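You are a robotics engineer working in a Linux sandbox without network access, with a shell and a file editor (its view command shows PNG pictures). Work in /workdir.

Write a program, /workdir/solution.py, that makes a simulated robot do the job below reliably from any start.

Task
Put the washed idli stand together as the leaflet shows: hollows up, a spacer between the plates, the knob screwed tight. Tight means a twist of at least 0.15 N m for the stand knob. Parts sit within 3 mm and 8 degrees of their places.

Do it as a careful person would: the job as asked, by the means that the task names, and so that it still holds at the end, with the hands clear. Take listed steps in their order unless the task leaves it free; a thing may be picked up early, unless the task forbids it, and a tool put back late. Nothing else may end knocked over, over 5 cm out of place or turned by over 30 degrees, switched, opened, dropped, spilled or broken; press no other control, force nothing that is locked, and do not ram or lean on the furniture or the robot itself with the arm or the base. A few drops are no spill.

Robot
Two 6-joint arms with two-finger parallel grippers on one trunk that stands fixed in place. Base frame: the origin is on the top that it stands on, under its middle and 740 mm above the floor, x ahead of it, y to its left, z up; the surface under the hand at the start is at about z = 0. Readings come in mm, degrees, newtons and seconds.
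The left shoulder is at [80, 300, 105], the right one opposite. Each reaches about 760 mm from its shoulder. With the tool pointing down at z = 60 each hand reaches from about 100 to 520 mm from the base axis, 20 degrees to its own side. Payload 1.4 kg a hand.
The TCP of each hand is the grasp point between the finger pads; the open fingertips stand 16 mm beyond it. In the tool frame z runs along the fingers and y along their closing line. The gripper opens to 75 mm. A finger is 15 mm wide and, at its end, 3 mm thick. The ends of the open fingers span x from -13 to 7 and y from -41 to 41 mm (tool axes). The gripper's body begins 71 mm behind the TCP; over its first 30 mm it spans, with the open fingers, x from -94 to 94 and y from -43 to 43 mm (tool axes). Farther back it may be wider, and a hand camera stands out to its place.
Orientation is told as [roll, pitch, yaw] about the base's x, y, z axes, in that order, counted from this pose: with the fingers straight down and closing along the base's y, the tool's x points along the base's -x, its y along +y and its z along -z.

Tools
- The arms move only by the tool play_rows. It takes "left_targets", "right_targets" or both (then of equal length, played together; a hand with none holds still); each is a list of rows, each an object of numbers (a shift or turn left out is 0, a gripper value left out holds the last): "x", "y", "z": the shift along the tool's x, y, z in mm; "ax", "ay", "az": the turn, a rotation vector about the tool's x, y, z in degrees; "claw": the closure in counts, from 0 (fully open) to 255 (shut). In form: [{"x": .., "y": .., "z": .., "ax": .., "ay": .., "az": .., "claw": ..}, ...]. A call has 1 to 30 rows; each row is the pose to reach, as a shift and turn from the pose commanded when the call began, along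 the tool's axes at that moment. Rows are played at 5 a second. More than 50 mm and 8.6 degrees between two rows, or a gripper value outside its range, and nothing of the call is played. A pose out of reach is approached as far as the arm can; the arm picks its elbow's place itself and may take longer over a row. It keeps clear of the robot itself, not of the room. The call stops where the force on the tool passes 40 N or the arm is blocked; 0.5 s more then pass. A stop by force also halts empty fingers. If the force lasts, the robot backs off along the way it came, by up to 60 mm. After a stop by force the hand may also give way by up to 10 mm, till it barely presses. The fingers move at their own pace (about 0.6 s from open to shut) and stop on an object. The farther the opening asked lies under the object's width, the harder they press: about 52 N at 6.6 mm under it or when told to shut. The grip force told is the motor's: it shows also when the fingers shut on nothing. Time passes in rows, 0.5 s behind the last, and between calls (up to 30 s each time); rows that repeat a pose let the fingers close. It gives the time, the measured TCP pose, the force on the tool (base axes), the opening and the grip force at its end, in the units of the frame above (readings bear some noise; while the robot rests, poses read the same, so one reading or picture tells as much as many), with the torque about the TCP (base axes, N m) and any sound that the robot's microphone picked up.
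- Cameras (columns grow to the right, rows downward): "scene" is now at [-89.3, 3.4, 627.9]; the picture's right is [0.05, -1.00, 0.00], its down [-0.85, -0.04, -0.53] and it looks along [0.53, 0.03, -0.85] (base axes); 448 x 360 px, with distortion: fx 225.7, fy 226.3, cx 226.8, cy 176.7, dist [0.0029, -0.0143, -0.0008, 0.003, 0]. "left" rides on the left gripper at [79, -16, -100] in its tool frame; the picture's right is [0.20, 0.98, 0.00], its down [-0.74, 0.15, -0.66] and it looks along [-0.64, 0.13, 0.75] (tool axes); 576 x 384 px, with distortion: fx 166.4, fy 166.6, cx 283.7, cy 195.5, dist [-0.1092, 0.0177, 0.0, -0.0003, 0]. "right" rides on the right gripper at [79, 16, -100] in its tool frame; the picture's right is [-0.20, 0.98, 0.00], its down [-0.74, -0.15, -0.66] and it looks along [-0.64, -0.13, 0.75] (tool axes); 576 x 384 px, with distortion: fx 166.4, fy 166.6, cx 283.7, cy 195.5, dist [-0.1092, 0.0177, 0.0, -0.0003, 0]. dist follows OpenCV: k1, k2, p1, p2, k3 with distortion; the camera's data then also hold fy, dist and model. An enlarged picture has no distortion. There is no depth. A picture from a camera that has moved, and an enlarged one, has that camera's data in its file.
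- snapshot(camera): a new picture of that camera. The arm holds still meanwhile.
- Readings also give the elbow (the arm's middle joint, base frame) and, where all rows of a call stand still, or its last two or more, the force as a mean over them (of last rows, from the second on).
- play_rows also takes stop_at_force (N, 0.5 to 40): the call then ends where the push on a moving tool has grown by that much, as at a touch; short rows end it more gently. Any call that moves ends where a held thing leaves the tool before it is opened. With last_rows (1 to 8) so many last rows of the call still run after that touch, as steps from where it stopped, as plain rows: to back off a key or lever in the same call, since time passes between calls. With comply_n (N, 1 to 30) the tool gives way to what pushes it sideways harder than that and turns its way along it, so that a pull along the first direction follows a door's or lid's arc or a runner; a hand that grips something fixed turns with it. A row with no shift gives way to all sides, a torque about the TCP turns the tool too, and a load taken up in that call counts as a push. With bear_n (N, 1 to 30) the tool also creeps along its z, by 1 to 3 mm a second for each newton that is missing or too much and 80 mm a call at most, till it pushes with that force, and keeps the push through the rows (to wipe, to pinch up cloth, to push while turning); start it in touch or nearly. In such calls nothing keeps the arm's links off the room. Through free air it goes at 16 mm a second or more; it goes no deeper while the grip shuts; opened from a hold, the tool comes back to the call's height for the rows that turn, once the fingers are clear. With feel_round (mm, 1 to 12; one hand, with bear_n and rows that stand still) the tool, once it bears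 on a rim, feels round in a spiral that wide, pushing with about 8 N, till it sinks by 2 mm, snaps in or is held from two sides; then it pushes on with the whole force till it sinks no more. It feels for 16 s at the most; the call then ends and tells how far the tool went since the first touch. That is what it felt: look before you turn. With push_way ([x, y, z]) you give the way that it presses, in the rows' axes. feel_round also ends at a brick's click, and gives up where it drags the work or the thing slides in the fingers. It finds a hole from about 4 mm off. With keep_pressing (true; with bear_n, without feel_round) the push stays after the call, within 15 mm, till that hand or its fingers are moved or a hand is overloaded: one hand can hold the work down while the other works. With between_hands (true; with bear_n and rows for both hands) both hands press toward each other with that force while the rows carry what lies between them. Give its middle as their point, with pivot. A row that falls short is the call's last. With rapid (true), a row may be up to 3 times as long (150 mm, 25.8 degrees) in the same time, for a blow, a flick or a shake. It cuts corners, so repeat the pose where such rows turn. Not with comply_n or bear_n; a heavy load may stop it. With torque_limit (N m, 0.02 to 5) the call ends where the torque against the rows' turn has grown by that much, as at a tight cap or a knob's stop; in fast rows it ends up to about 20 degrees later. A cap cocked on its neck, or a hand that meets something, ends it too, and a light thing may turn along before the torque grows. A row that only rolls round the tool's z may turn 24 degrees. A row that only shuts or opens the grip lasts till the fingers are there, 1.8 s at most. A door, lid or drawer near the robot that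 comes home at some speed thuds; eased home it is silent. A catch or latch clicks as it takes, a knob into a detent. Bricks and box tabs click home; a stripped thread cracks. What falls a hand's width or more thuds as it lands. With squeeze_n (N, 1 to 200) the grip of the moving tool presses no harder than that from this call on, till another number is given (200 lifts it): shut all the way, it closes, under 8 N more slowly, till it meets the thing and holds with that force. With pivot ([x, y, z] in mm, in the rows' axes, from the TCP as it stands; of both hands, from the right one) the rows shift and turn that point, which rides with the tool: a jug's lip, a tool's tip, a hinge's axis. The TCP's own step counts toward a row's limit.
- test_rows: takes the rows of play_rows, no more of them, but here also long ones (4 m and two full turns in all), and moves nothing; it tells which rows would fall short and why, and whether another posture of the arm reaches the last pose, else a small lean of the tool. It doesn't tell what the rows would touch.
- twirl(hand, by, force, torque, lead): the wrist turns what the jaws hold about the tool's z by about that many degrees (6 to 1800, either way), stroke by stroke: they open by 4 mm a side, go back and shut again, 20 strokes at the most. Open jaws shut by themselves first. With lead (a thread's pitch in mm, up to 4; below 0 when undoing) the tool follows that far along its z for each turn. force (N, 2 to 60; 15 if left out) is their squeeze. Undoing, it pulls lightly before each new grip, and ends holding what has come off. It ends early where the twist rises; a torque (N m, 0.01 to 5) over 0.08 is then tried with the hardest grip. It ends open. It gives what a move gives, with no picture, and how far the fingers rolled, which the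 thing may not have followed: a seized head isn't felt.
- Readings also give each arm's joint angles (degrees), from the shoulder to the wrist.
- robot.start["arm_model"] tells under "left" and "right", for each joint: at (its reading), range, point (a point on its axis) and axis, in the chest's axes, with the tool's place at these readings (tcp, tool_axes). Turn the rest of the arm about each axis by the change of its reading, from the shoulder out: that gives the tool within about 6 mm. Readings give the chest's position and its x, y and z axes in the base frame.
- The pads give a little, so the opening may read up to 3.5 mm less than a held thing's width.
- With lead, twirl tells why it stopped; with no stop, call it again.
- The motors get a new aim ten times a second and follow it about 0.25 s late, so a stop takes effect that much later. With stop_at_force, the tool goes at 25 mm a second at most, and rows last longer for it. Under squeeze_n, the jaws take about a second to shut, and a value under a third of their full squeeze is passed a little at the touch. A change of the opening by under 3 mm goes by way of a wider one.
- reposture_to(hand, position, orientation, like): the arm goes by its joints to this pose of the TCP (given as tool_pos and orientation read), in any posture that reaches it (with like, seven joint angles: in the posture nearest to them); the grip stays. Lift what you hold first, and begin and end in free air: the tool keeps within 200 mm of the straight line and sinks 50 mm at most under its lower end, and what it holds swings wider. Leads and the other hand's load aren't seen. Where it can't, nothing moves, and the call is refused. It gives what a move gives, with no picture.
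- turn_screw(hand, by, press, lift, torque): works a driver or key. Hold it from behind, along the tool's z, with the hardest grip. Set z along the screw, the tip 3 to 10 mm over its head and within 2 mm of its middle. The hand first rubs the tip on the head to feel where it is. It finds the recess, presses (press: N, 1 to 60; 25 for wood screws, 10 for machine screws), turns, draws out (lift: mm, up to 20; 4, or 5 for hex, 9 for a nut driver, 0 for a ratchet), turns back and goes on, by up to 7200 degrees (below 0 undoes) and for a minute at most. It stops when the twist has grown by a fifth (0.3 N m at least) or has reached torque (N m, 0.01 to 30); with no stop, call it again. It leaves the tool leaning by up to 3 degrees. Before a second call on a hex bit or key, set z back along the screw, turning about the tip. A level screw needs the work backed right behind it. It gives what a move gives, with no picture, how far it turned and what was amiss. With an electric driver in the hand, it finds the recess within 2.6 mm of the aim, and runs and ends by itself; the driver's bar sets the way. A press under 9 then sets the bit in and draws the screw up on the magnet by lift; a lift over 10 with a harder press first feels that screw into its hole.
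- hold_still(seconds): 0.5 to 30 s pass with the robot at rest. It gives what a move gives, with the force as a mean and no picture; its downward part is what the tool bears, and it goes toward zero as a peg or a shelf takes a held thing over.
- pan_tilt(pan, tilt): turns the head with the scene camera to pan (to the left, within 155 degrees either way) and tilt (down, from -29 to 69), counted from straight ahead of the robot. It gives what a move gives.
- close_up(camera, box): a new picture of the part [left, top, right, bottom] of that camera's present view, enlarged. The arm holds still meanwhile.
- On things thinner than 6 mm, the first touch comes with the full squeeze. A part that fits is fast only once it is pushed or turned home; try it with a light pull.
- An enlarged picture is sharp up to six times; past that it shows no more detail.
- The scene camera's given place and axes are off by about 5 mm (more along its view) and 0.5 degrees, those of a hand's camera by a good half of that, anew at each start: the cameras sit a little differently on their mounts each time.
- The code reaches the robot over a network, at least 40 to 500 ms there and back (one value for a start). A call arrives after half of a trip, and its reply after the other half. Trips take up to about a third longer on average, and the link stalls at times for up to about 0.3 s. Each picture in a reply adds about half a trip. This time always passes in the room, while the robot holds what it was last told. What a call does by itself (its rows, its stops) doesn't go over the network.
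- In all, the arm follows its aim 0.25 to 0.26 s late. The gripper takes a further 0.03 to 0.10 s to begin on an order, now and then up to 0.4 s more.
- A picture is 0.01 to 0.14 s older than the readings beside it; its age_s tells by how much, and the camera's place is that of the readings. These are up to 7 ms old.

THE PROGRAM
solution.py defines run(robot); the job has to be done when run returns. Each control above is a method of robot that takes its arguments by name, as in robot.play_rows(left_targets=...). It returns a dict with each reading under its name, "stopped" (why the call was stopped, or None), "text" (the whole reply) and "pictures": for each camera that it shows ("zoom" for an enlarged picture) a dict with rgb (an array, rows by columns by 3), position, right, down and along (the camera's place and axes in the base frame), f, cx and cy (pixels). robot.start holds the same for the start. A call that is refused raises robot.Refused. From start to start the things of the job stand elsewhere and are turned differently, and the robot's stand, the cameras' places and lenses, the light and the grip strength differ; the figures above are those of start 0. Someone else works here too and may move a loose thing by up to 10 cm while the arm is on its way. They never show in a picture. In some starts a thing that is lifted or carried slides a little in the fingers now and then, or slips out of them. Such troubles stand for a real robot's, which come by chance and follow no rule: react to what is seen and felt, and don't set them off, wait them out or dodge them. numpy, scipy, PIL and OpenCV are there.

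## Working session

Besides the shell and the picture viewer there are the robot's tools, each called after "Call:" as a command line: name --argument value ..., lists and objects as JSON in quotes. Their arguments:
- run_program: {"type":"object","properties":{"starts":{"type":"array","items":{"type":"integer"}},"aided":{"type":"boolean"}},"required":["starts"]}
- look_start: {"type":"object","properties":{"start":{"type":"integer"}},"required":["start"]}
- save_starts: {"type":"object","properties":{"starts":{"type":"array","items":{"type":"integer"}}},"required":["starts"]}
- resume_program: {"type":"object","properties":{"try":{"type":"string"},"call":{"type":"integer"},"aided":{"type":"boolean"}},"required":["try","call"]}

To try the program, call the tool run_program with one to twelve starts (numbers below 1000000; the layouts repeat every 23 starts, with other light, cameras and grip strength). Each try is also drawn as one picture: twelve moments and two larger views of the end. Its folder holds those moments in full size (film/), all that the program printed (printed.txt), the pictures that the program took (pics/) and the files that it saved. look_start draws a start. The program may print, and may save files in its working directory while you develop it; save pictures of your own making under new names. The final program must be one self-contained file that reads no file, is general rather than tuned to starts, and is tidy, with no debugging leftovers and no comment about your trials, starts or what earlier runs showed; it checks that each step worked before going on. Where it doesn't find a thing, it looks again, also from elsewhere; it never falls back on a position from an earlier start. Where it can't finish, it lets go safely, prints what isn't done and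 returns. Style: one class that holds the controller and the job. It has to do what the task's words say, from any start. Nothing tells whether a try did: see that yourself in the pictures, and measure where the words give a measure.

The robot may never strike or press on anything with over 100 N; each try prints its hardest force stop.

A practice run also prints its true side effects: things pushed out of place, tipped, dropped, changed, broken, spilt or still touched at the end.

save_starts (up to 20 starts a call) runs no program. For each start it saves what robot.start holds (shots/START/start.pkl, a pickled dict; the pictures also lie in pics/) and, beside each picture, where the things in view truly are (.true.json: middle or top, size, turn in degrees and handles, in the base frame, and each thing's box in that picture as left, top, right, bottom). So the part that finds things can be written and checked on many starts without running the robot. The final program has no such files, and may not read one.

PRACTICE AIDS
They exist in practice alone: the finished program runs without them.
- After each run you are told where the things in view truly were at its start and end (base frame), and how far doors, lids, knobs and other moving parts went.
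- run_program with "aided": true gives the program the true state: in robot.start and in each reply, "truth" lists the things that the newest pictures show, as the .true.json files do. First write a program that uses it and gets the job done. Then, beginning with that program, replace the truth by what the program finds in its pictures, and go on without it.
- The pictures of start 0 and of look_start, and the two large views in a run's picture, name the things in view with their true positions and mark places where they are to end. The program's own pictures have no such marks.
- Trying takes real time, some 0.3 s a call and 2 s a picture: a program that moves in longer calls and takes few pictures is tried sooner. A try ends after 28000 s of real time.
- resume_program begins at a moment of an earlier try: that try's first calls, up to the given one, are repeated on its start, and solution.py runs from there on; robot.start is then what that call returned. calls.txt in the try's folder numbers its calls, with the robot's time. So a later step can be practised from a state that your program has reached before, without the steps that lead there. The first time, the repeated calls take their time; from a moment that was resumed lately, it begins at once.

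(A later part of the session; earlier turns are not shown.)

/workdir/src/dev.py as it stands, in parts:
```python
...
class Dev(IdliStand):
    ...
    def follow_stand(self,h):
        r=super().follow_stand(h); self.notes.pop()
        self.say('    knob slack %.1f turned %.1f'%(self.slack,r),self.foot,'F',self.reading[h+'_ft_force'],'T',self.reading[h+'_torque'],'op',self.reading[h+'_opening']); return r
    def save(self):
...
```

```bash
cd /workdir && for d in runs/026_start*/; do echo "== $d"; sed -n '/s tighten /,$p' $d/notes.txt | grep -E "tighten|knob slack|run_down" | cut -c1-130 | awk '{$1="";print}' | sed 's/knob slack//' | tail -n +1 | head -40 | grep -v "op 4[67]"; done | head -190
```

```text
== runs/026_start67/
 1001s tighten right 38 57.68 1.68 15
 1014s  0.1 turned 0.1 [441.9 -83.8 -3.7] F [-0.9, -0.4, 14.6] T [-0.15, -0.32, 0.11] op 31.6
 1016s  0.1 turned 0.0 [441.4 -83.5 -3.6] F [-0.8, 0.8, 12.1] T [0.01, -0.1, 0.04] op 31.6
 1018s  0.1 turned 0.0 [441.1 -83. -3.8] F [-0.9, -1.5, 14.7] T [0.08, -0.13, 0.16] op 31.6
 1020s  0.1 turned 0.1 [441.1 -83.1 -3.7] F [-0.3, -1.6, 12.8] T [0.06, -0.18, 0.17] op 31.6
 1022s  0.1 turned 0.2 [441.2 -83.1 -3.8] F [-0.8, -0.1, 14.5] T [-0.03, -0.15, 0.26] op 31.6
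 1025s  0.1 turned 4.3 [440.1 -82.2 -3.7] F [-2.6, -0.9, 13.7] T [0.01, -0.2, 0.28] op 31.6
 1029s = tighten 0.19
 1029s run_down right 38 91.68 -32.32
 1039s  0.1 turned 0.9 [442.8 -80.2 -0.5] F [-1.8, -0.2, -0.4] T [0.02, 0.03, -0.07] op 32.7
 1039s tighten right 38 57.68 1.68 15
 1052s  0.1 turned 3.3 [439.3 -81.9 -3.6] F [-1.2, -1.5, 14.1] T [0.04, -0.04, 0.36] op 32.1
 1054s  0.1 turned 5.2 [437.4 -81.1 -3.6] F [0.3, -1.6, 14.3] T [0.06, -0.1, 0.3] op 32.1
 1058s = tighten 0.22
 1058s run_down right 38 91.68 -32.32
 1068s  0.1 turned 3.0 [439.8 -79.4 -0.1] F [-0.9, -1.1, 0.5] T [0.03, 0.14, -0.03] op 32.9
 1068s tighten right 38 57.68 1.68 20
 1082s  0.1 turned 2.2 [435.5 -82.5 -6.4] F [-1.1, -0.8, 18.8] T [0.06, -0.07, 0.3] op 31.9
 1084s  0.1 turned 5.4 [434.3 -81.7 -6.7] F [-0.5, -0.3, 20.4] T [0.01, -0.19, 0.26] op 31.9
 1088s = tighten 0.20
 1088s run_down right 38 91.68 -32.32
 1098s  0.1 turned 2.0 [439.6 -78.6 -0.3] F [4.7, 1.7, -0.3] T [-0.05, 0.07, -0.05] op 33.0
 1098s tighten right 38 57.68 1.68 26
 1110s  0.1 turned 5.0 [437.5 -78.8 -0.2] F [2.1, -1.5, 21.8] T [0.26, 0.07, 0.28] op 32.2
 1115s = tighten 0.25
== runs/026_start75/
 905s tighten right 30 62.04 6.04 15
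 915s  0.1 turned 0.0 [394.6 -75.5 -2.6] F [1.1, -0.4, 14.4] T [0.02, 0.04, 0.06] op 32.1
 916s  0.1 turned 0.0 [394.5 -75.3 -2.7] F [0.0, 0.3, 14.8] T [0.01, -0.11, 0.1] op 32.1
 918s  0.1 turned 0.1 [394.4 -75.1 -2.6] F [0.3, -0.2, 15.1] T [-0.02, -0.1, 0.16] op 32.3
 920s  0.1 turned 0.1 [394.3 -75.5 -2.6] F [-0.8, -0.2, 15.0] T [-0.01, -0.01, 0.2] op 32.3
 921s  0.1 turned 0.1 [394.3 -75.2 -2.5] F [-1.4, -0.5, 15.9] T [-0.02, -0.15, 0.31] op 32.3
 923s  0.1 turned 3.9 [394.6 -75.2 -2.7] F [-0.4, -0.8, 13.9] T [0.19, -0.05, 0.25] op 32.3
 926s = tighten 0.26
== runs/026_start76/
 907s tighten right 22 56.45 0.45 15
 919s  0.1 turned 0.1 [ 367.2 -134.4 -2.9] F [-1.0, 1.3, 14.7] T [-0.09, -0.13, 0.08] op 31.9
 921s  0.1 turned 0.0 [ 366.9 -134. -2.9] F [0.3, 0.3, 15.5] T [-0.05, -0.01, 0.13] op 31.9
 923s  0.1 turned 0.1 [ 367. -134.3 -2.6] F [0.2, 0.4, 15.4] T [-0.06, -0.08, 0.19] op 31.9
 925s  0.1 turned 0.1 [ 366.8 -134.3 -2.6] F [0.3, 0.6, 16.0] T [-0.06, -0.03, 0.22] op 31.9
 926s  0.1 turned 0.2 [ 366.9 -134.6 -2.9] F [0.3, 0.7, 15.8] T [-0.14, -0.11, 0.27] op 32.1
 930s = tighten 0.31
== runs/026_start78/
 1007s tighten left 30 -2.62 -58.62 15
 1020s  0.1 turned 0.1 [422.8 85.8 -3.4] F [0.8, -0.7, 13.8] T [-0.07, -0.08, 0.09] op 32.1
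 1022s  0.1 turned 0.0 [423.1 86.3 -3.5] F [1.2, -1.5, 14.0] T [0.18, 0.05, 0.15] op 32.1
 1024s  0.1 turned 0.0 [422.9 86.4 -3.6] F [-0.6, -0.1, 11.0] T [-0.01, -0.04, 0.17] op 32.1
 1026s  0.1 turned 0.1 [422.8 86.5 -3.6] F [1.7, -1.2, 13.6] T [0.07, -0.02, 0.25] op 32.1
 1028s  0.1 turned 0.1 [422.8 86.7 -3.6] F [0.1, -0.3, 12.8] T [-0.03, -0.03, 0.28] op 32.1
 1032s = tighten 0.33
== runs/026_start79/
 946s tighten left 30 -7.13 -63.13 15
 956s  0.1 turned 0.2 [386.7 71.4 -1.9] F [-1.0, 0.3, 13.5] T [-0.02, -0.1, 0.06] op 32.2
 957s  0.1 turned 0.1 [386.6 71.3 -1.9] F [-0.8, 0.7, 15.3] T [-0.21, -0.08, 0.1] op 32.2
 959s  0.1 turned 0.1 [387. 71.6 -2. ] F [-0.6, -0.7, 14.7] T [-0.07, -0.06, 0.13] op 32.2
 961s  0.1 turned 0.0 [387.3 71.9 -1.9] F [-0.7, 0.2, 14.8] T [-0.07, -0.02, 0.13] op 32.2
 963s  0.1 turned 0.1 [387.3 72.1 -2.2] F [-0.5, -0.5, 14.8] T [-0.02, -0.06, 0.16] op 32.2
 964s  0.1 turned 0.1 [387.4 72.1 -2.3] F [-0.9, -0.7, 13.2] T [0.02, -0.13, 0.25] op 32.2
 966s  0.1 turned 4.5 [388.2 72.9 -2.2] F [-1.0, 0.0, 12.5] T [-0.14, 0.03, 0.2] op 32.2
 970s = tighten 0.22
 970s run_down left 30 26.87 -97.13
 980s  0.1 turned 1.7 [389.9 71.2 -0.1] F [-0.3, 0.6, 0.1] T [0.11, 0.02, 0.01] op 32.7
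 980s tighten left 30 -7.13 -63.13 15
 991s  0.1 turned 3.9 [387.4 74.4 -1.7] F [-3.2, -1.1, 13.5] T [0.17, -0.22, 0.21] op 32.3
 992s  0.1 turned 4.2 [387.8 76.2 -1.8] F [-0.4, -0.8, 15.7] T [0.16, -0.15, 0.21] op 32.3
 996s = tighten 0.15
 996s run_down left 30 26.87 -97.13
 1004s  0.1 turned 9.1 [391. 74.3 -0. ] F [0.0, 1.1, 1.0] T [0.16, 0.1, -0.06] op 32.6
 1004s tighten left 30 -7.13 -63.13 20
 1014s  0.1 turned 0.5 [388.5 76.8 -2.8] F [0.0, -1.8, 20.1] T [0.28, -0.08, 0.35] op 32.2
 1018s = tighten 0.41
== runs/026_start80/
 723s tighten right 22 69.23 13.23 15
 730s  0.1 turned 0.3 [ 260.2 -124.7 -1.2] F [0.0, 0.5, 14.3] T [-0.14, -0.26, 0.08] op 32.2
 731s  0.1 turned 0.1 [ 260. -124.2 -1.4] F [0.4, -0.3, 15.3] T [-0.07, -0.16, 0.16] op 32.2
 732s  0.1 turned 0.0 [ 259.8 -124.2 -1.2] F [0.9, 0.5, 15.3] T [-0.07, -0.09, 0.32] op 32.2
 735s = tighten 0.33
== runs/026_start81/
 732s tighten right 22 91.46 35.46 15
 739s  0.1 turned 0.0 [177.5 -67.4 -1.8] F [1.2, -0.5, 14.6] T [0.01, 0.0, 0.1] op 31.8
 740s  0.1 turned 0.1 [177.6 -67.6 -1.7] F [0.2, -1.3, 13.7] T [0.04, -0.02, 0.21] op 31.8
 742s  0.1 turned 0.1 [177.4 -67.7 -1.7] F [0.1, 0.3, 13.8] T [-0.03, -0.11, 0.18] op 31.8
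 743s  0.1 turned 1.7 [177.3 -67.8 -1.6] F [-0.1, -0.1, 14.7] T [-0.11, -0.28, 0.29] op 31.8
 744s  0.1 turned 0.2 [176.8 -67.8 -1.9] F [0.5, -2.5, 11.9] T [0.16, 0.03, 0.41] op 31.8
 747s = tighten 0.34
== runs/026_start82/
 747s tighten right 22 67.11 11.11 15
 757s  0.1 turned 0.1 [ 269.7 -129.4 -1.2] F [0.9, 0.6, 14.5] T [0.03, -0.07, 0.1] op 32.1
 758s  0.1 turned 0.1 [ 269.4 -128.7 -1.3] F [1.1, -1.4, 15.1] T [0.06, 0.03, 0.12] op 32.1
 759s  0.1 turned 0.1 [ 269.6 -129. -1.2] F [-0.2, -0.9, 14.4] T [0.05, 0.0, 0.11] op 32.1
 760s  0.1 turned 0.1 [ 269.3 -128.9 -1.3] F [0.7, -1.1, 14.6] T [0.09, 0.01, 0.26] op 32.1
 762s  0.1 turned 0.2 [ 269.3 -128.8 -1.2] F [0.8, -1.0, 14.1] T [-0.02, -0.09, 0.3] op 32.1
 763s  0.1 turned 6.7 [ 270. -128.7 -1.1] F [-0.8, -2.6, 13.7] T [0.14, -0.04, 0.31] op 32.1
 766s = tighten 0.26
== runs/026_start83/
 889s tighten left 22 -25.74 -81.74 15
 900s  0.0 turned 0.0 [228.8 69.3 -2.3] F [-0.7, -3.1, 15.2] T [0.32, -0.08, 0.1] op 32.2
 902s  0.0 turned 0.1 [228.8 69.4 -2.4] F [-0.4, -1.9, 13.5] T [0.19, -0.11, 0.16] op 32.2
 904s  0.0 turned 0.1 [229.1 69.8 -2.5] F [-0.9, -1.4, 14.0] T [0.08, -0.08, 0.2] op 32.2
 906s  0.0 turned 1.2 [229. 70.4 -2.6] F [0.2, -1.9, 14.8] T [-0.01, -0.05, 0.2] op 32.2
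 907s  0.0 turned 0.5 [229.1 70.5 -2.4] F [-2.3, -1.4, 14.9] T [0.05, -0.21, 0.3] op 32.2
 909s  0.0 turned 6.0 [229.6 70.9 -2.3] F [-1.5, -0.1, 13.7] T [-0.12, 0.1, 0.17] op 32.2
 912s = tighten 0.30
== runs/026_start84/
 904s tighten right 22 73.99 17.99 15
 914s  0.1 turned 0.0 [262.8 -88.7 -2.1] F [-0.5, 0.6, 13.3] T [-0.12, -0.17, 0.09] op 31.9
 916s  0.1 turned 0.1 [262.4 -88.1 -2.1] F [2.5, 0.4, 14.7] T [0.05, 0.0, 0.15] op 31.9
 917s  0.1 turned 0.1 [262.7 -88.5 -2.2] F [1.6, 0.6, 14.2] T [-0.05, -0.02, 0.2] op 31.9
 919s  0.1 turned 0.6 [262.6 -88.8 -2.1] F [1.0, 0.5, 14.2] T [-0.08, -0.08, 0.27] op 31.9
 923s = tighten 0.30
== runs/026_start85/
 841s tighten left 22 -39.40 -95.40 15
 851s  0.0 turned 0.0 [172.2 36.1 -1.5] F [0.1, -1.5, 15.7] T [-0.11, 0.07, 0.06] op 32.0
 853s  0.0 turned 0.2 [172. 35.7 -1.4] F [-1.3, -1.4, 15.3] T [-0.11, -0.02, 0.2] op 32.0
 854s  0.0 turned 0.0 [172.5 36.1 -1.5] F [-0.4, -0.1, 14.7] T [-0.11, 0.18, 0.19] op 32.0
 856s  0.0 turned 0.1 [172.5 35.9 -1.7] F [-0.4, 0.1, 14.2] T [-0.13, 0.11, 0.27] op 32.0
 858s  0.0 turned 2.8 [173.5 36.7 -1.7] F [-2.3, 0.5, 13.1] T [0.01, -0.15, 0.39] op 32.0
 861s = tighten 0.40
== runs/026_start93/
 833s tighten right 22 70.75 14.75 15
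 841s  0.1 turned 0.0 [302.3 -73.9 -2.3] F [-0.2, 0.7, 12.9] T [0.05, -0.16, 0.13] op 32.0
 842s  0.1 turned 0.0 [302.3 -73.7 -2.3] F [0.8, 0.2, 13.7] T [0.03, -0.02, 0.11] op 32.0
 844s  0.1 turned 0.0 [301.9 -73.4 -2.2] F [1.8, 0.5, 14.7] T [-0.05, -0.03, 0.17] op 32.0
 845s  0.1 turned 0.1 [302.2 -73.5 -2.4] F [-0.7, -0.5, 12.7] T [-0.02, 0.04, 0.25] op 32.0
 848s = tighten 0.37
```

```bash
cd /workdir && cat src/a_geom.py src/b_arm.py
```

```text
"""Assembles the idli stand: plates and spacers onto the rod in turn, then the knob, screwed tight."""
import re
from contextlib import contextmanager, suppress
from itertools import islice, product, takewhile

import cv2
import numpy as np
from scipy.optimize import least_squares
from scipy.spatial.transform import Rotation

HANDS = ('left', 'right')
JOINTS = [0, 1, 3, 4, 5, 6]
DOWN = np.diag([-1.0, 1.0, -1.0])
UP = np.array([0.0, 0.0, 1.0])
PARK = np.array([0.0, -45.0, 105.0, 15.0, 90.0, 0.0])
STIFFNESS = np.array([80.0, 80.0, 80.0, 10.0, 10.0, 10.0])  # of the joints, in N m / rad
PAD = np.array([1.5, 0.0, 9.0])  # where the fingers pinch, in the tool's frame
COUNTER = (-60.0, -780.0), (640.0, 780.0)

ORDER = ('plate', 'spacer') * 3 + ('plate', 'knob')

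# Sizes of the parts in mm. A plate's frame lies in the middle of its deck, its x through a hollow;
# the frames of a spacer and of the knob lie at half their height.
PLATE_R, DECK, RIM = 80.0, 13.7, 10.3
BELOW = {'foot': 0.0, 'plate': DECK, 'spacer': 12.0, 'knob': 19.5}
MOUTH = {'plate': 3.0, 'spacer': 12.0, 'knob': 19.5}
WIDTH = {'plate': 3.0, 'spacer': 18.0, 'knob': 34.0, 'rod': 8.0}
HOLD = {'spacer': 8.0, 'knob': 9.0}
ROD_TOP, PITCH = 131.0, 1.25
HOVER, TWIST, ATTEMPTS = 14.0, 0.3, 8
FIRST_DECK, STOREY, KNOB_PLAY = 32.7, 27.0, 7.6
TRAY_FLOOR, LEAFLET, LEAFLET_LEAN = 4.0, 420.0, 35.0
STEAM_HOLES = np.array([[r * np.cos(a + k * np.pi / 2), r * np.sin(a + k * np.pi / 2), 0.0] for k in range(4)
                        for r, a in ((54, np.pi / 4), (67, np.pi / 4 - 0.1), (67, np.pi / 4 + 0.1))])

# The other parts as convex pieces: the rings (radius, height) that bound a piece, the number of points taken on
# its outline, and whether it is known to be darker inside. SHARP is the contrast that counts as a clear edge.
SHAPES = {'foot': [([(59.8, 8)], 48, False), ([(9, 29)], 8, False), ([(2.75, 130.5)], 8, False)],
          'spacer': [([(8.5, -12), (9, -11.5), (9, 11.5), (8.5, 12)], 36, False),
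                     ([(8.6, 12)], 18, False), ([(5.2, 12)], 18, True)],
          'knob': [([(14.2, -0.4), (16.4, 1.5), (16.4, 14.5), (12, 17.5), (7.4, 19)], 44, True),
                   ([(10.8, -19.5), (10.8, -0.4)], 28, True)]}
SHARP = {'foot': 0.06, 'spacer': 0.06, 'knob': 0.15}
SURE = {'foot': 0.55, 'spacer': 0.58, 'knob': 0.42}
SURE_FROM_HAND = {'foot': 0.55, 'spacer': 0.45, 'knob': 0.35}


def other_hand(hand):
    return HANDS[1 - HANDS.index(hand)]


def behind(point, eye, distance):
    """The place on the counter that lies this far behind a point, as seen from the eye."""
    return (point + distance * (point - eye) / apart(point, eye)) * [1, 1, 0]


def is_found(thing):
    return thing is not None


def rot(vector):
    """The rotation matrix of a rotation vector in degrees."""
    return cv2.Rodrigues(np.radians(np.asarray(vector, float)))[0]


def rotvec(matrix):
    return np.degrees(cv2.Rodrigues(np.ascontiguousarray(matrix))[0].ravel())


def pose(position, rotation=np.eye(3)):
    frame = np.eye(4)
    frame[:3, :3], frame[:3, 3] = rotation, position
    return frame


def inv(frame):
    return pose(-frame[:3, :3].T @ frame[:3, 3], frame[:3, :3].T)


def apply(frame, points):
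    return np.asarray(points, float) @ frame[:3, :3].T + frame[:3, 3]


def nudge(frame, step):
    """The frame shifted by step[:3] and turned about its own origin by step[3:]."""
    return pose(frame[:3, 3] + step[:3], rot(step[3:6]) @ frame[:3, :3])


def shifted(frame, shift):
    return pose(frame[:3, 3] + shift, frame[:3, :3])


def turned(frame, angle):
    """The frame turned about its own z."""
    return frame @ pose([0, 0, 0], rot([0, 0, angle]))


def spun(frame, angle):
    """The frame turned about the vertical through its origin."""
    return nudge(frame, np.array([0, 0, 0, 0, 0, angle]))


def slope(frame):
    """The angle between the frame's z and straight up."""
    return float(np.degrees(np.arccos(np.clip(frame[2, 2], -1, 1))))


def gap(goal, frame):
    """The step that nudges frame onto goal."""
    return np.r_[goal[:3, 3] - frame[:3, 3], rotvec(goal[:3, :3] @ frame[:3, :3].T)]


def yaw_of(frame):
    return np.degrees(np.arctan2(frame[1, 0], frame[0, 0]))


def wrap(angle, period):
    return (angle + period / 2) % period - period / 2


def apart(a, b):
    """The level distance between two points."""
    return float(np.hypot(a[0] - b[0], a[1] - b[1]))


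def ring(radius, height=0.0, count=24):
    angle = np.arange(count) * 2 * np.pi / count
    return np.c_[radius * np.cos(angle), radius * np.sin(angle), np.full(count, float(height))]


def footing(kind, rotation):
    """The height of a part's frame over the floor that it rests on when it is turned like this."""
    if kind == 'plate':
        return DECK
    points = np.vstack([ring(*sizes) for rings, _, _ in SHAPES[kind] for sizes in rings])
    return max(0.0, -(points @ rotation[2]).min())


def lean_of(kind, frame):
    """How far a part is from standing upright; a spacer may stand on either end."""
    return min(slope(frame), 180 - slope(frame)) if kind == 'spacer' else slope(frame)


def is_upright(kind, frame):
    return kind == 'plate' or slope(frame) < 15


def attitude(heading, tilt=0.0, lean=0.0):
    """Tool axes with the fingers tilted from straight down toward the heading, and leant sideways."""
    return rot([0, 0, heading]) @ rot([0, -tilt, 0]) @ rot([lean, 0, 0]) @ DOWN


def camera_frame(picture):
    axes = np.column_stack([picture['right'], picture['down'], picture['along']])
    return pose(picture['position'], Rotation.from_matrix(axes).as_matrix())


def pixels(picture, points):
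    """Where points, given in the camera's frame, show in the picture."""
    depth = np.maximum(points[..., 2], 1.0)
    x, y = points[..., 0] / depth, points[..., 1] / depth
    if 'dist' in picture:
        k1, k2 = picture['dist'][:2]
        square = np.minimum(x * x + y * y, 9.0)
        x, y = (v * (1 + square * (k1 + square * k2)) for v in (x, y))
    return np.stack([picture['f'] * x + picture['cx'], picture.get('fy', picture['f']) * y + picture['cy']], -1)


def pinhole(picture):
    """The matrix that takes a direction in the base frame to its pixel."""
    lens = np.array([[picture['f'], 0, picture['cx']], [0, picture['f'], picture['cy']], [0, 0, 1]])
    return lens @ picture['frame'][:3, :3].T


def project(picture, points):
    return pixels(picture, apply(inv(picture['frame']), points))


def on_plane(picture, frame, places, height):
    """Where the rays through these pixels meet the plane z = height, for a camera at frame."""
    rays = np.c_[(places - [picture['cx'], picture['cy']]) / picture['f'], np.ones(len(places))] @ frame[:3, :3].T
    return frame[:3, 3] + rays * ((height - frame[2, 3]) / rays[:, 2])[:, None]


def sample(image, places):
    places = places.astype(np.float32)
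    return cv2.remap(image, places[..., 0], places[..., 1], cv2.INTER_LINEAR)


class Unfinished(Exception):
    """The job cannot be finished."""


class Mishap(Unfinished):
    """A step went wrong and may be tried anew."""


class IdliStand:
    """The controller and the job. Poses are 4 x 4 matrices in the base frame, in mm and degrees."""

    def __init__(self, robot):
        self.robot = robot
        self.reading = robot.start
        self.links = {hand: self.read_links(hand) for hand in HANDS}
        self.lens = robot.start['pictures']
        self.mount = {hand: inv(self.told_tool(hand)) @ camera_frame(self.lens[hand]) for hand in HANDS}
        self.head = camera_frame(self.lens['scene'])
        self.head_error = np.eye(4)
        self.parked = {hand: apply(self.chain(hand, PARK)[0], [0, 0, -90]) for hand in HANDS}
        self.error = {hand: np.zeros(24) for hand in HANDS}
        self.held = {hand: None for hand in HANDS}
        self.loose = {'plate': [], 'spacer': [], 'knob': []}
        self.foot = None
        self.home = None
        self.stack = []
        self.bounds = []
        self.view = None
        self.origin = None
        self.verdicts = {}
        self.spoilt = []
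        self.calibrated = False
        self.slack = KNOB_PLAY
        self.tight = False

    # ---- kinematics ----

    def read_links(self, hand):
        model = self.robot.start['arm_model'][hand]
        chest = np.array(self.robot.start['chest position'])
        axes = np.array(model['axis'])[JOINTS]
        return {'at': np.array(model['at'])[JOINTS], 'range': np.array(model['range'])[JOINTS],
                'point': np.array(model['point'])[JOINTS] + chest,
                'axis': axes / np.linalg.norm(axes, axis=1)[:, None],
                'tool': pose(np.array(model['tcp']) + chest,
                             Rotation.from_matrix(np.array(model['tool_axes']).T).as_matrix())}

    def chain(self, hand, joints):
        """The tool's pose as the robot reckons it, with each joint's axis and a point on it."""
        links, frame, axes, points = self.links[hand], np.eye(4), [], []
        for axis, point, angle in zip(links['axis'], links['point'], joints - links['at']):
            axes.append(frame[:3, :3] @ axis)
            points.append(apply(frame, point))
            turn = rot(axis * angle)
            frame = frame @ pose(point - turn @ point, turn)
        return frame @ links['tool'], np.array(axes), np.array(points)

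    def true_tool(self, hand, joints, error=None):
        """The tool's pose with the errors of the arm's seat, its joints' zeros and their sag put right."""
        error = self.error[hand] if error is None else error
        tool, axes, points = self.chain(hand, joints)
        lever = np.sum(np.cross(UP, apply(tool, [0, 0, -120]) - points) * axes, axis=1) / 100
        seat = pose(self.links[hand]['point'][0])
        return nudge(seat, error[:6]) @ inv(seat) @ self.chain(hand, joints + error[6:12] + error[12:18] * lever)[0]

    def true_camera(self, hand, joints, error=None):
        error = self.error[hand] if error is None else error
        return self.true_tool(hand, joints, error) @ nudge(self.mount[hand], error[18:])

    def jacobian(self, hand, joints):
        tool, axes, points = self.chain(hand, joints)
        return np.vstack([np.radians(np.cross(axes, tool[:3, 3] - points)).T, axes.T])

    def solve(self, hand, goal, seed=None, spare=2.0):
        """Joint readings that bring the tool to goal, or None if that leaves less than spare to a joint's end."""
        joints = np.array([0.0, 10, 95, 60, 90, 0]) if seed is None else np.array(seed)
        for _ in range(30):
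            miss = gap(goal, self.true_tool(hand, joints))
            if np.abs(miss).max() < 0.02:
                joints[[0, 5]] = wrap(joints[[0, 5]], 360)
                return joints if self.spare(hand, joints) >= spare else None
            jacobian = self.jacobian(hand, joints)
            step = np.linalg.solve(jacobian.T @ jacobian + 1e-3 * np.eye(6), jacobian.T @ miss)
            joints = joints + step * min(1.0, 25 / np.abs(step).max())
        return None

    def spare(self, hand, joints):
        low, high = self.links[hand]['range'].T
        return min(np.minimum(joints - low, high - joints).min(), joints[2] - 22)

    def told_tool(self, hand):
        turn = Rotation.from_euler('xyz', self.reading[hand + '_orientation'], degrees=True).as_matrix()
        return pose(self.reading[hand + '_tool_pos'], turn @ DOWN)

    def joints(self, hand, told=None):
        """The joint readings, refined by the finer reading of the tool's pose."""
        joints = np.array(self.reading[hand + '_joint angles'])[JOINTS]
        miss = gap(self.told_tool(hand) if told is None else told, self.chain(hand, joints)[0])
        weight = np.array([1, 1, 1, 2, 2, 2])
        jacobian = self.jacobian(hand, joints) * weight[:, None]
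        return joints + np.linalg.solve(jacobian.T @ jacobian + 0.5 * np.eye(6), jacobian.T @ (miss * weight))

    def tool(self, hand):
        return self.true_tool(hand, self.joints(hand))

    def bearing(self, hand, point):
        """The direction from the arm's seat to a point."""
        seat = self.links[hand]['point'][0]
        return np.degrees(np.arctan2(point[1] - seat[1], point[0] - seat[0]))

    # ---- moving ----

    def call(self, control, **arguments):
        reply = getattr(self.robot, control)(**arguments)
        if 'left_tool_pos' in reply:
            self.reading = reply
        return reply

    def rows(self, hand, postures, since=None):
        """The argument that gives one row for each posture, counted from the present one or from since."""
        start = inv(self.told_tool(hand) if since is None else self.chain(hand, since)[0])
        steps = [gap(start @ self.chain(hand, joints)[0], np.eye(4)) for joints in postures]
        return {hand + '_targets': [dict(zip(('x', 'y', 'z', 'ax', 'ay', 'az'), map(float, step))) for step in steps]}

    def play(self, hand, postures, since=None, **options):
        """Plays one row for each posture. Returns why it was stopped, or None."""
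        for first in range(0, len(postures), 30):
            rows = self.rows(hand, postures[first:first + 30], postures[first - 1] if first else since)
            reply = self.call('play_rows', **rows, **options)
            if reply['stopped'] or 'out of reach' in reply['text']:
                return reply['stopped'] or 'out of reach'
        return None

    def sweep(self, hand, postures, stride=36.0):
        """Rows along straight lines in joint space through the postures, eased in and out."""
        fine = np.vstack([np.linspace(a, b, 30) for a, b in zip(postures, postures[1:])])
        tools = [self.chain(hand, joints)[0] for joints in fine]
        steps = np.array([gap(b, a) for a, b in zip(tools, tools[1:])])
        cost = np.maximum(np.linalg.norm(steps[:, :3], axis=1) / stride, np.linalg.norm(steps[:, 3:], axis=1) / 7.5)
        way = np.r_[0, np.cumsum(cost + 1e-9)]
        count = int(np.ceil(way[-1])) + 2
        pace = np.minimum(1.0, 0.4 * np.minimum(np.arange(1, count + 1), np.arange(count, 0, -1)))
        return [np.array([np.interp(mark, way, column) for column in fine.T])
                for mark in np.cumsum(pace) / pace.sum() * way[-1]]

    def line(self, hand, goal, stride=12.0, **options):
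        """Moves the tool straight to goal. Returns why it was stopped, or None."""
        joints, start = self.joints(hand), self.tool(hand)
        step = gap(goal, start)
        count = int(max(np.linalg.norm(step[:3]) / stride, np.linalg.norm(step[3:]) / 6)) + 1
        postures = []
        for part in np.arange(1, count + 1) / count:
            joints = self.solve(hand, nudge(start, step * part), joints, spare=-1.0)
            if joints is None:
                return 'out of reach'
            postures.append(joints)
        return self.play(hand, postures, **options)

    def settle(self, hand, goal, within=0.6, tries=5):
        """Creeps up to goal against the joints' friction. Returns the distance that is left."""
        for attempt in range(tries + 1):
            miss = gap(goal, self.tool(hand))
            left = max(np.linalg.norm(miss[:3]), 0.7 * np.linalg.norm(miss[3:]))
            if left < within or attempt == tries or self.line(hand, goal):
                return left

    def claw(self, hand, opening, **options):
        """Sets the fingers to an opening in mm and returns the opening that they come to."""
        row = {'claw': int(round(255 * (1 - np.clip(opening, 0, 75) / 75)))}
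        return self.call('play_rows', **{hand + '_targets': [row, row]}, **options)[hand + '_opening']

    # ---- pictures ----

    def camera(self, name):
        return self.head @ self.head_error if name == 'scene' else self.true_camera(name, self.joints(name))

    def enlarge(self, name, box):
        """An enlarged picture, with the camera's corrected pose under 'frame'."""
        picture = dict(self.call('close_up', camera=name, box=[int(round(v)) for v in box])['pictures']['zoom'])
        picture['told'] = camera_frame(picture)
        if name == 'scene':
            picture['frame'] = picture['told'] @ self.head_error
        else:
            picture['joints'] = self.joints(name, picture['told'] @ inv(self.mount[name]))
            picture['frame'] = self.true_camera(name, picture['joints'])
        picture['colour'] = picture['rgb'].astype(np.float32)
        picture['grey'] = picture['colour'].mean(axis=2)
        return picture

    def look(self, name, points):
        """An enlarged picture of the part of the view that holds these points."""
        full = np.array(self.lens[name]['rgb'].shape[1::-1], float)
        places = np.clip(pixels(self.lens[name], apply(inv(self.camera(name)), points)), 0, full)
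        low, high = places.min(axis=0), places.max(axis=0)
        size = full * np.clip(((high - low) / full).max(), 1 / 6, 1)
        corner = np.clip((low + high - size) / 2, 0, full - size)
        return self.enlarge(name, np.r_[corner, corner + size])

    def panorama(self, name, low, high, zoom):
        """Enlarged pictures of the counter between two corners, joined to one that looks straight down."""
        eye, step = self.camera(name)[:3, 3], 0.8
        view = {'frame': pose(eye, rot([0, 0, -90]) @ rot([180, 0, 0])), 'f': eye[2] / step,
                'cx': (high[1] - eye[1]) / step, 'cy': (high[0] - eye[0]) / step}
        size = int((high[1] - low[1]) / step), int((high[0] - low[0]) / step)
        full = np.array(self.lens[name]['rgb'].shape[1::-1], float)
        ground = np.mgrid[low[0]:high[0]:30j, low[1]:high[1]:60j, 0:1].reshape(3, -1).T
        places = pixels(self.lens[name], apply(inv(self.camera(name)), ground))
        places = places[((places > 0) & (places < full)).all(axis=1)]
        tile = full / zoom
        first, last = np.minimum(places.min(axis=0), full - tile), np.maximum(places.max(axis=0) - tile, 0)
        counts = np.ceil(np.maximum(last - first, 0) / (0.9 * tile)).astype(int) + 1
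        total = np.zeros((size[1], size[0], 4), np.float32)
        for index in np.ndindex(*counts):
            corner = first + (last - first) * index / np.maximum(counts - 1, 1)
            if ((places > corner) & (places < corner + tile)).all(axis=1).any():
                picture = self.enlarge(name, np.r_[corner, corner + tile])
                height, width = picture['grey'].shape
                weight = np.outer(np.hanning(height), np.hanning(width)).astype(np.float32)[..., None]
                warp = pinhole(view) @ np.linalg.inv(pinhole(picture))
                total += cv2.warpPerspective(np.dstack([picture['colour'] * weight, weight]), warp, size)
        view['colour'] = total[..., :3] / np.maximum(total[..., 3:], 1e-12)
        view['grey'] = view['colour'].mean(axis=2)
        return view
```

```bash
cd /workdir && cat src/c_plan.py src/d_plate.py src/e_shape.py
```

```text
    # ---- keeping clear ----

    def mounts(self):
        """The head's pole and the arms' seats, as upright cylinders: x, y, radius, top."""
        rows = [[0, 0, 40, 600], [0, 0, 55, 25]]
        for hand in HANDS:
            x, y = self.links[hand]['point'][0][:2]
            rows += [[x, y, 60, 140], [x, y - 65, 40, 12], [x, y + 65, 40, 12]]
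        return rows

    def obstacles(self, ignore=()):
        """Everything that stands on the counter, as upright cylinders: x, y, radius, top."""
        def counts(thing):
            return not any(thing is other for other in ignore)

        rows = self.mounts()
        for kind, radius, top in (('plate', PLATE_R, RIM), ('spacer', 10, 12), ('knob', 18, 20)):
            for frame in filter(counts, self.loose[kind]):
                lean = np.hypot(*frame[:2, 2])
                rows.append([*frame[:2, 3], radius + 5 * lean, frame[2, 3] + top + radius * lean * (kind == 'plate')])
        if self.foot is not None and counts(self.foot):
            rows += [[*self.foot[:2], 60, 12], [*self.foot[:2], 30, 22], [*self.foot[:2], 10, ROD_TOP]]
            if self.stack and counts(self.top_plate()):
                rows.append([*self.foot[:2], PLATE_R, self.top_plate()[2, 3] + RIM])
            if len(self.stack) == len(ORDER):
                rows.append([*self.foot[:2], 18, self.top_deck() + self.slack + 2 * BELOW['knob']])
        return np.array(rows, float)

    def hull(self, hand, opening, loaded=True):
        """Balls (x, y, z, radius) in the tool's frame that outline the gripper and what it holds."""
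        balls = [[x, side * (opening / 2 + y), 16 - back, 0]
                 for back, thick in ((0, 3), (6, 5), (12, 6.5), (20, 9), (30, 13), (45, 20), (60, 28), (75, 30))
                 for x in np.linspace(max(-4 - 1.15 * back, -94), 7, 2 + back // 9)
                 for y in (0, thick) for side in (-1, 1)]
        balls += [[x, y, -86, 15] for x in (-80, -56, -32, -8) for y in (-30, 0, 30)]
        balls += [[-44, 0, z, 35] for z in (-120, -160)] + [[*self.mount[hand][:3, 3], 24], [30, 0, -120, 12]]
        if loaded and self.held[hand] is not None:
            kind, grip = self.held[hand]
            if kind == 'plate':
                points = np.vstack([ring(PLATE_R, count=32)] + [ring(r, -DECK, 20) for r in (0, 15, 30, 45, 60)])
                balls += list(np.c_[apply(grip, points), np.full(len(points), 2.0)])
            else:
                balls.append([*grip[:3, 3], 15 if kind == 'spacer' else 24])
        return np.array(balls, float)

    def clearance(self, hand, joints, hull, obstacles, floor=11.0):
        """The least distance of hand, wrist and elbow from the things, the floor given, the bounds and the other hand."""
        balls = np.vstack([np.c_[apply(self.true_tool(hand, joints), hull[:, :3]), hull[:, 3]],
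                           np.c_[self.chain(hand, joints)[2][2:5], [62, 50, 50]]])
        out = np.linalg.norm(balls[:, None, :2] - obstacles[:, :2], axis=2) - obstacles[:, 2]
        over = balls[:, None, 2] - obstacles[:, 3]
        things = np.hypot(np.maximum(out, 0), np.maximum(over, 0)) + np.minimum(np.maximum(out, over), 0)
        room = np.minimum(things.min(axis=1), balls[:, 2] - floor)
        room = np.minimum(room, np.linalg.norm(balls[:, :3] - self.parked[other_hand(hand)], axis=1) - 140)
        for board, width in self.bounds:
            local = apply(inv(board), balls[:, :3])
            room = np.minimum(room, np.maximum(-local[:, 0], np.abs(local[:, 1]) - width / 2))
        return (room - balls[:, 3]).min()

    def in_sight(self, hand, tool, point):
        """Whether the plates on the stand leave the hand's camera a view of a point on or beside them."""
        if not self.stack or self.foot is None or point[2] > FIRST_DECK - DECK:
            return True
        ray = np.linspace(apply(tool, self.mount[hand][:3, 3]), point, 40)
        over_stand = np.linalg.norm(ray[:, :2] - self.foot[:2], axis=1) < PLATE_R + 3
        return not np.any(over_stand & (ray[:, 2] > FIRST_DECK - 5) & (ray[:, 2] < self.top_deck() + RIM + 3))

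    def raised(self, hand, joints, height):
        """A posture with the tool lifted to this height, drawn in toward the arm as far as that needs."""
        tool = self.true_tool(hand, joints)
        inward = -rot([0, 0, self.bearing(hand, tool[:3, 3])])[:, 0]
        for draw, tilt in ((0, 0), (0, 8), (30, 8), (60, 14), (100, 20), (150, 25)):
            shift = draw * inward + max(0.0, height - tool[2, 3]) * UP
            found = self.solve(hand, nudge(tool, np.r_[shift, tilt * np.cross(UP, inward)]), joints)
            if found is not None:
                return found
        return joints

    def short_rows(self, hand, postures):
        """The numbers of the rows at which the robot, which keeps a distance of its own from its body, would fall short."""
        verdict = self.call('test_rows', **self.rows(hand, postures))['text'].split('(')[0]
        return [int(number) for number in re.findall(r'\d+', verdict)]

    def allows(self, hand, tool):
        """Whether the robot lets the hand come down to this pose."""
        key = hand, *np.round(tool[:3].ravel(), 1)
        if key not in self.verdicts:
            low = self.solve(hand, shifted(tool, -3 * UP), spare=0.5)
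            if low is None:
                return False
            high = self.raised(hand, low, 150)
            postures = [*np.linspace(self.joints(hand), high, 12)[1:], *np.linspace(high, low, 6)[1:]]
            self.verdicts[key] = len(postures) not in self.short_rows(hand, postures)
        return self.verdicts[key]

    def ways(self, hand, start, goal):
        """Yields lists of postures by way of which the arm may get from start to goal, the simplest first."""
        yield []
        lifts = [(self.raised(hand, start, first), self.raised(hand, goal, second))
                 for first, second in ((110, 110), (110, 200), (200, 200), (230, 230))]
        for up, over in lifts:
            yield from ([up], [over], [up, over])
        for bend, swing in product(((-5, 95, 65), (-20, 105, 45), (5, 80, 45)), (0.0, (start[0] + goal[0]) / 2, goal[0], start[0])):
            via = np.array([swing, *bend, 90, 0])
            yield from ([via], [lifts[0][0], via, lifts[0][1]], [lifts[2][0], via, lifts[2][1]])

    def route(self, hand, goal, margin=22.0):
        """The postures, from the present one to goal, of the way that best keeps clear of things; or None."""
        start = self.joints(hand)
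        hull, obstacles = self.hull(hand, self.reading[hand + '_opening']), self.obstacles()
        ends = np.array([[self.clearance(hand, joints, hull, obstacles)] for joints in (start, goal)])
        best, least = None, 12.0
        for way in self.ways(hand, start, goal):
            stops = [start, *way, goal]
            fine = np.vstack([np.linspace(a, b, int(np.abs(b - a).max() / 2.5) + 2) for a, b in zip(stops, stops[1:])])
            near = np.array([np.abs(fine - joints).max(axis=1) for joints in (start, goal)])
            needs = np.minimum(margin, (ends - 2 + 0.3 * near).min(axis=0))
            lacks = list(takewhile(lambda lack: lack < least, (
                need - self.clearance(hand, joints, hull, obstacles) for need, joints in zip(needs, fine))))
            if len(lacks) == len(fine) and not self.short_rows(hand, fine[::-(len(fine) // 30 + 1)][::-1]):
                best, least = stops, max(lacks)
                if least <= 0:
                    break
        return best

    def follow(self, hand, route):
        if route is None:
            raise Mishap(f'the {hand} arm finds no clear way')
        stopped = self.play(hand, self.sweep(hand, route))
        if stopped:
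            raise Mishap(f'the {hand} arm was stopped on its way: {stopped}')

    def park(self, hand):
        if np.abs(self.joints(hand) - PARK).max() > 5:
            self.follow(hand, self.route(hand, PARK))

    # ---- finding plates ----

    @staticmethod
    def dark_spots(picture, size):
        """The middles of small dark ellipses of up to about size pixels across."""
        grey = cv2.GaussianBlur(picture['grey'], (0, 0), 0.7)
        width = 2 * int(np.clip(size, 4, 25)) + 1
        around = cv2.morphologyEx(grey, cv2.MORPH_CLOSE, cv2.getStructuringElement(cv2.MORPH_ELLIPSE, (width, width)))
        count, labels, boxes, middles = cv2.connectedComponentsWithStats((grey < 0.6 * around).astype(np.uint8))
        spots = []
        for index in range(1, count):
            x, y, w, h, area = boxes[index]
            if 4 <= area <= width ** 2 and min(x, y) > 0 and x + w < grey.shape[1] and y + h < grey.shape[0]:
                spread = np.linalg.eigvalsh(np.cov(np.nonzero(labels[y:y + h, x:x + w] == index)) + np.eye(2) / 12)
                if area > 0.88 * 4 * np.pi * np.sqrt(spread.prod()) and spread[1] < 30 * spread[0]:
                    spots.append(middles[index])
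        return np.array(spots).reshape(-1, 2)

    @staticmethod
    def centre_spots(picture, plate, holes, spots):
        """Moves each spot to the weighted middle of its steam hole."""
        grid = np.stack(np.meshgrid(*[np.linspace(-4.5, 4.5, 31)] * 2), -1)
        radius = np.linalg.norm(grid, axis=2)
        border = (radius > 3.7) & (radius < 4.6)
        terms = np.dstack([grid, np.ones_like(radius)])
        centred = []
        for hole, spot in zip(holes, spots):
            scale = project(picture, apply(plate, hole + np.eye(3)[:2])) - project(picture, apply(plate, hole))
            for _ in range(3):
                patch = sample(picture['grey'], spot + grid @ scale)
                deck = terms @ np.linalg.lstsq(terms[border], patch[border], rcond=None)[0]
                weight = np.clip(0.85 - patch / np.maximum(deck, 1), 1e-9, 0.4) * (radius < 4)
                spot = spot + (grid * weight[..., None]).sum(axis=(0, 1)) / weight.sum() @ scale
            centred.append(spot)
        return np.array(centred)

    def fit_plate(self, picture, spots, guess):
        """The pose of a plate from its steam holes, beginning at guess, and the number of holes; or None."""
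        plate = guess
        for reach in (7, 6, 4, 2, 1.2):
            flat = on_plane(picture, inv(plate) @ picture['frame'], spots, 0)
            distance = np.linalg.norm(STEAM_HOLES[:, None] - flat, axis=2)
            nearest = distance.argmin(axis=1)
            seen = (distance.min(axis=1) < reach) & (distance.argmin(axis=0)[nearest] == np.arange(12))
            if seen.sum() < 5:
                return None
            holes, places = STEAM_HOLES[seen], spots[nearest[seen]]
            plate = nudge(guess, least_squares(
                lambda step: np.r_[(project(picture, apply(nudge(guess, step), holes)) - places).ravel(), step[3:] / 8],
                np.zeros(6), loss='soft_l1').x)
        places = self.centre_spots(picture, plate, holes, places)
        fit = least_squares(lambda step: (project(picture, apply(nudge(plate, step), holes)) - places).ravel(),
                            np.zeros(6), loss='cauchy', f_scale=0.2)
        good = np.linalg.norm(fit.fun.reshape(-1, 2), axis=1) < 0.6
        groups = len(set(np.flatnonzero(seen)[good] // 3))
        return (nudge(plate, fit.x), int(good.sum())) if good.sum() >= 6 and groups >= 3 else None

    def find_plates(self, picture, near, reach):
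        """All plates whose middles lie within reach of the frame near and about parallel to it."""
        camera = inv(near) @ picture['frame']
        spots = self.dark_spots(picture, 7 * picture['f'] / max(np.linalg.norm(camera[:3, 3]) - 70, 60))
        model = STEAM_HOLES[:, 0] + 1j * STEAM_HOLES[:, 1]
        plates = []
        while len(spots) >= 6:
            flat = on_plane(picture, camera, spots, 0) @ [1, 1j, 0]
            spots, flat = spots[abs(flat) < reach + 90], flat[abs(flat) < reach + 90]
            span = model[3:] - model[:3, None]
            turn = (flat - flat[:, None]) / span[..., None, None]
            middle = flat[:, None] - turn * model[:3, None, None, None]
            likely = (abs(abs(turn) - 1) < 0.22) & (abs(middle) < reach)
            turn, middle = turn[likely], middle[likely]
            if not len(turn):
                break
            miss = np.array([abs((turn * hole + middle)[:, None] - flat).min(axis=1) for hole in model])
            fits = []
            for index in np.argsort(-np.exp(-(miss / 4) ** 2).sum(axis=0))[:6]:
                place = camera[:3, 3] + ([middle[index].real, middle[index].imag, 0] - camera[:3, 3]) / abs(turn[index])
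                fit = self.fit_plate(picture, spots, near @ pose(place, rot([0, 0, np.angle(turn[index], True)])))
                fits += [fit] if fit else []
                if fit and fit[1] >= 9:
                    break
            if not fits:
                break
            plate = max(fits, key=lambda fit: fit[1])[0]
            plates.append(turned(plate, -90 * round(yaw_of(inv(near) @ plate) / 90)))
            spots = spots[np.linalg.norm(on_plane(picture, inv(plates[-1]) @ picture['frame'], spots, 0), axis=1) > 75]
        return plates

    def see_plate(self, camera, near, reach=30.0):
        """Looks at the plate that should be about at the frame near. Returns its pose, or None."""
        picture = self.look(camera, apply(near, ring(72 + reach / 3)))
        plates = self.find_plates(picture, near, reach)
        return min(plates, key=lambda plate: np.linalg.norm(gap(plate, near)[:3]), default=None)

    # ---- calibration ----

    def level_head(self):
        """Corrects the scene camera's height and lean, so that the plates on the trays lie level."""
        seen = [inv(self.camera('scene')) @ plate for plate in self.loose['plate']]

        def corrected(step):
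            return nudge(self.head, np.array([0, 0, step[0], step[1], step[2], 0]))

        def misses(step):
            plates = np.array([corrected(step) @ plate for plate in seen])
            return np.r_[(plates[:, 2, 3] - TRAY_FLOOR - DECK) / 0.3, np.degrees(plates[:, :2, 2]).ravel() / 0.1]

        step = least_squares(misses, np.zeros(3), loss='soft_l1').x
        step = least_squares(misses, step, loss='cauchy').x
        self.head_error = inv(self.head) @ corrected(step)
        self.loose['plate'] = [self.camera('scene') @ plate for plate in seen]

    def view_posture(self, hand, point, turn, tilt, lean, distance):
        """A posture from which the hand's camera sees the point beside the fingers, or None."""
        axes = attitude(self.bearing(hand, point) + turn, tilt, lean)
        place = point - axes @ (distance * np.array([-0.25, 0, 0.97]) + self.mount[hand][:3, 3])
        joints = self.solve(hand, pose(place, axes), spare=4)
        if joints is None or self.clearance(hand, joints, self.hull(hand, 20), self.obstacles()) < 35:
            return None
        return joints if self.in_sight(hand, pose(place, axes), point) and self.allows(hand, pose(place, axes)) else None

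    def calibrate(self, hand):
        """Finds the errors of an arm and its camera from views of plates that the scene camera has placed."""
        views = []
        seat = self.links[hand]['point'][0]
        plates = sorted(self.loose['plate'], key=lambda plate: apart(plate[:3, 3], seat))[:3]
        self.claw(hand, 16)
        for index, turn, tilt, lean in ((0, -75, 12, 0), (0, -30, 35, 0), (0, 0, 3, 0), (0, 75, 12, 0), (1, 60, 20, -15),
                                        (1, 0, 35, 0), (1, -10, 5, 12), (1, -70, 20, 10), (2, 0, 35, 0), (0, 35, 25, 15)):
            plate = plates[index % len(plates)]
            joints = next(filter(lambda found: found is not None, (
                self.view_posture(hand, plate[:3, 3], turn * part, tilt + more, lean, distance)
                for part, more, distance in ((1, 0, 200), (1, 8, 200), (0.6, 8, 220), (0.6, 12, 260)))), None)
            route = None if joints is None else self.route(hand, joints, margin=35)
            if route is None:
                continue
            self.follow(hand, route)
            picture = self.look(hand, apply(plate, ring(92)))
            for seen in self.find_plates(picture, plate, 35)[:1]:
                views.append((picture['joints'], plate @ inv(seen) @ picture['frame']))
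        spread = np.array([10, 10, 5, 0.4, 0.8, 0.5, 0.4, 0.6, 0.6, 3, 3, 4,
                           0.01, 0.15, 0.15, 0.4, 0.4, 0.01, 3, 3, 5, 0.3, 0.3, 0.3])
        usual = np.zeros(24)
        usual[15:17] = 0.4
        noise = np.array([0.3, 0.3, 0.3, 0.08, 0.08, 0.08])

        def misses(error):
            return np.r_[np.ravel([gap(camera, self.true_camera(hand, joints, error)) / noise
                                   for joints, camera in views]), (error - usual) / spread]

        fit = least_squares(misses, usual, loss='soft_l1', f_scale=2.0, x_scale=spread)
        self.error[hand] = fit.x
        worst = np.abs(fit.fun[:-24]).reshape(-1, 6).max(axis=1, initial=0)
        return len(views) >= 5 and np.sum(worst > 5) <= 1

    # ---- finding the foot, the spacers and the knob ----

    @staticmethod
    def gradients(picture, blur):
        """The steps in brightness and in two hues along x and y, as logarithms of their ratios."""
        known = picture.setdefault('gradients', {})
        if blur not in known:
            mix = np.float32([[1 / 3, 1 / 3, 1 / 3], [1, -1, 0], [0, -1, 1]]) * 2.5 * blur
            logs = cv2.GaussianBlur(np.log(picture['colour'] + 12) @ mix.T, (0, 0), blur)
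            known[blur] = np.gradient(logs, axis=1), np.gradient(logs, axis=0)
        return known[blur]

    @staticmethod
    def outline(picture, kind, frame):
        """Points on a part's visible edges, in its frame, with their outward normals in the picture and their shades."""
        eye = apply(inv(frame), picture['frame'][:3, 3])
        flip = np.array([1, -1, -1]) if kind == 'spacer' and eye[2] < 0 else np.ones(3)
        face = (abs(eye[2]) - BELOW[kind]) / np.linalg.norm(eye)
        pieces = []
        for rings, count, shade in SHAPES[kind]:
            if kind == 'spacer' and len(rings) == 1:  # An end face shows less the more it is seen edge on.
                count = 2 * int(count / 2 * np.clip(3 * face - 0.4, 0, 1))
                if count < 4:
                    continue
            points = np.vstack([ring(*sizes, 40) for sizes in rings]) * flip
            places = project(picture, apply(frame, points)).astype(np.float32)
            loop = cv2.convexHull(places, returnPoints=False).ravel()
            loop = np.r_[loop, loop[0]]
            way = np.r_[0, np.cumsum(np.linalg.norm(np.diff(places[loop], axis=0), axis=1))]
            marks = np.linspace(0, way[-1], count, endpoint=False)
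            edge, ahead, behind = (np.column_stack([np.interp((marks + more) % way[-1], way, values) for values in source.T])
                                   for source, more in ((points[loop], 0), (places[loop], 1), (places[loop], -1)))
            normals = (ahead - behind) @ [[0, -1], [1, 0]]
            normals /= np.linalg.norm(normals, axis=1)[:, None] + 1e-9
            pieces.append((np.c_[edge, normals, np.full(len(edge), shade)], (ahead + behind) / 2 + normals,
                           places[loop] if len(rings) > 1 else None))
        rows = np.array([row for piece, outside, own in pieces for row, place in zip(piece, outside) if own is None or all(
            body is None or body is own or cv2.pointPolygonTest(body, tuple(place), False) < 0 for _, _, body in pieces)])
        return rows[:, :3], rows[:, 3:5], rows[:, 5]

    def contrast(self, picture, blur, places, normals, shades):
        """How strong an edge of the expected way runs through each place, less the edges across it."""
        dx, dy = (sample(image, places) for image in self.gradients(picture, blur))
        nx, ny = normals[:, :1], normals[:, 1:]
        along, across = dx * nx + dy * ny, dy * nx - dx * ny
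        return np.where(shades, along[..., 0], np.linalg.norm(along, axis=-1)) - 0.7 * np.linalg.norm(across, axis=-1)

    @staticmethod
    def scale(picture, frame):
        """Pixels to the mm at a frame."""
        return picture['f'] / max(apply(inv(picture['frame']), frame[:3, 3])[2], 30.0)

    def match(self, picture, kind, near, reach, step=1.5):
        """The level shift of the frame near, within reach, at which the part's outline fits best, and its score."""
        points, normals, shades = self.outline(picture, kind, near)
        span = np.arange(-reach, reach + 0.1, step)
        shifts = np.stack(np.meshgrid(span, span, 0), -1).reshape(-1, 3)
        places = project(picture, apply(near, points))
        moves = project(picture, near[:3, 3] + shifts) - project(picture, near[:3, 3])
        blur = max(1.0, round(0.6 * step * self.scale(picture, near)))
        scores = np.tanh(self.contrast(picture, blur, places + moves[:, None], normals, shades) / SHARP[kind]).mean(axis=1)
        return shifted(near, shifts[scores.argmax()]), float(scores.max())

    def fit_shape(self, picture, kind, guess, spread):
        """Draws a part's outline onto the edges nearby. Returns its pose and the share of the outline that is seen.

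        spread tells how far the pose may stray from the guess: its shifts in mm and its turns in degrees."""
        scale, step = self.scale(picture, guess), np.zeros(6)
        blur = max(1.0, round(0.25 * scale))
        for reach in (2.5, 1.5, 1.0, 0.8):
            frame = nudge(guess, step)
            points, normals, shades = self.outline(picture, kind, frame)
            offsets = np.linspace(-1, 1, 31)[:, None] * max(reach * scale, 2.0)
            places = project(picture, apply(frame, points))
            strength = np.maximum(self.contrast(picture, blur, places + offsets[..., None] * normals, normals, shades), 0)
            peak = (strength * np.exp(-(offsets / offsets.max()) ** 2)).argmax(axis=0)
            weight = strength ** 4 * (np.abs(offsets - offsets[peak, 0]) < 1.5 * blur) + 1e-12
            found = places + normals * ((weight * offsets).sum(axis=0) / weight.sum(axis=0))[:, None]
            trust = np.tanh(strength[peak, np.arange(len(peak))] / SHARP[kind])

            def misses(step):
                miss = np.sum((project(picture, apply(nudge(guess, step), points)) - found) * normals, axis=1)
                miss = miss / (0.4 + 0.12 * scale)
                return np.r_[0.2 * trust * np.sign(miss) * np.sqrt(np.log1p(miss ** 2)), step / spread]

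            step = least_squares(misses, step, method='lm').x
        frame = nudge(guess, step)
        points, normals, shades = self.outline(picture, kind, frame)
        places = project(picture, apply(frame, points))[None]
        return frame, float(np.tanh(self.contrast(picture, blur, places, normals, shades) / SHARP[kind]).mean())

    def find_shape(self, picture, kind, near, reach, held=False):
        """The pose of a part that should be within reach of the frame near, and how well its outline fits there."""
        ray = near[:3, 3] - picture['frame'][:3, 3]
        ray /= np.linalg.norm(ray)
        level = self.match(picture, kind, near, reach, step=1.0)[0]
        if held:
            level = shifted(level, ray * (ray @ (near - level)[:3, 3]))
            starts = [near] + [shifted(level, depth * ray) for depth in (-4, 0, 4)]
            spread = [2, 2, 2, 4, 4, 4]
        else:
            starts = [level]
            spread = [5, 5, 1] + [0.2 if slope(near) < 10 else 8] * 3
        return max((self.fit_shape(picture, kind, start, np.array(spread)) for start in starts),
                   key=lambda fit: fit[1] - 0.01 * np.linalg.norm(gap(fit[0], near)[:3]))
```

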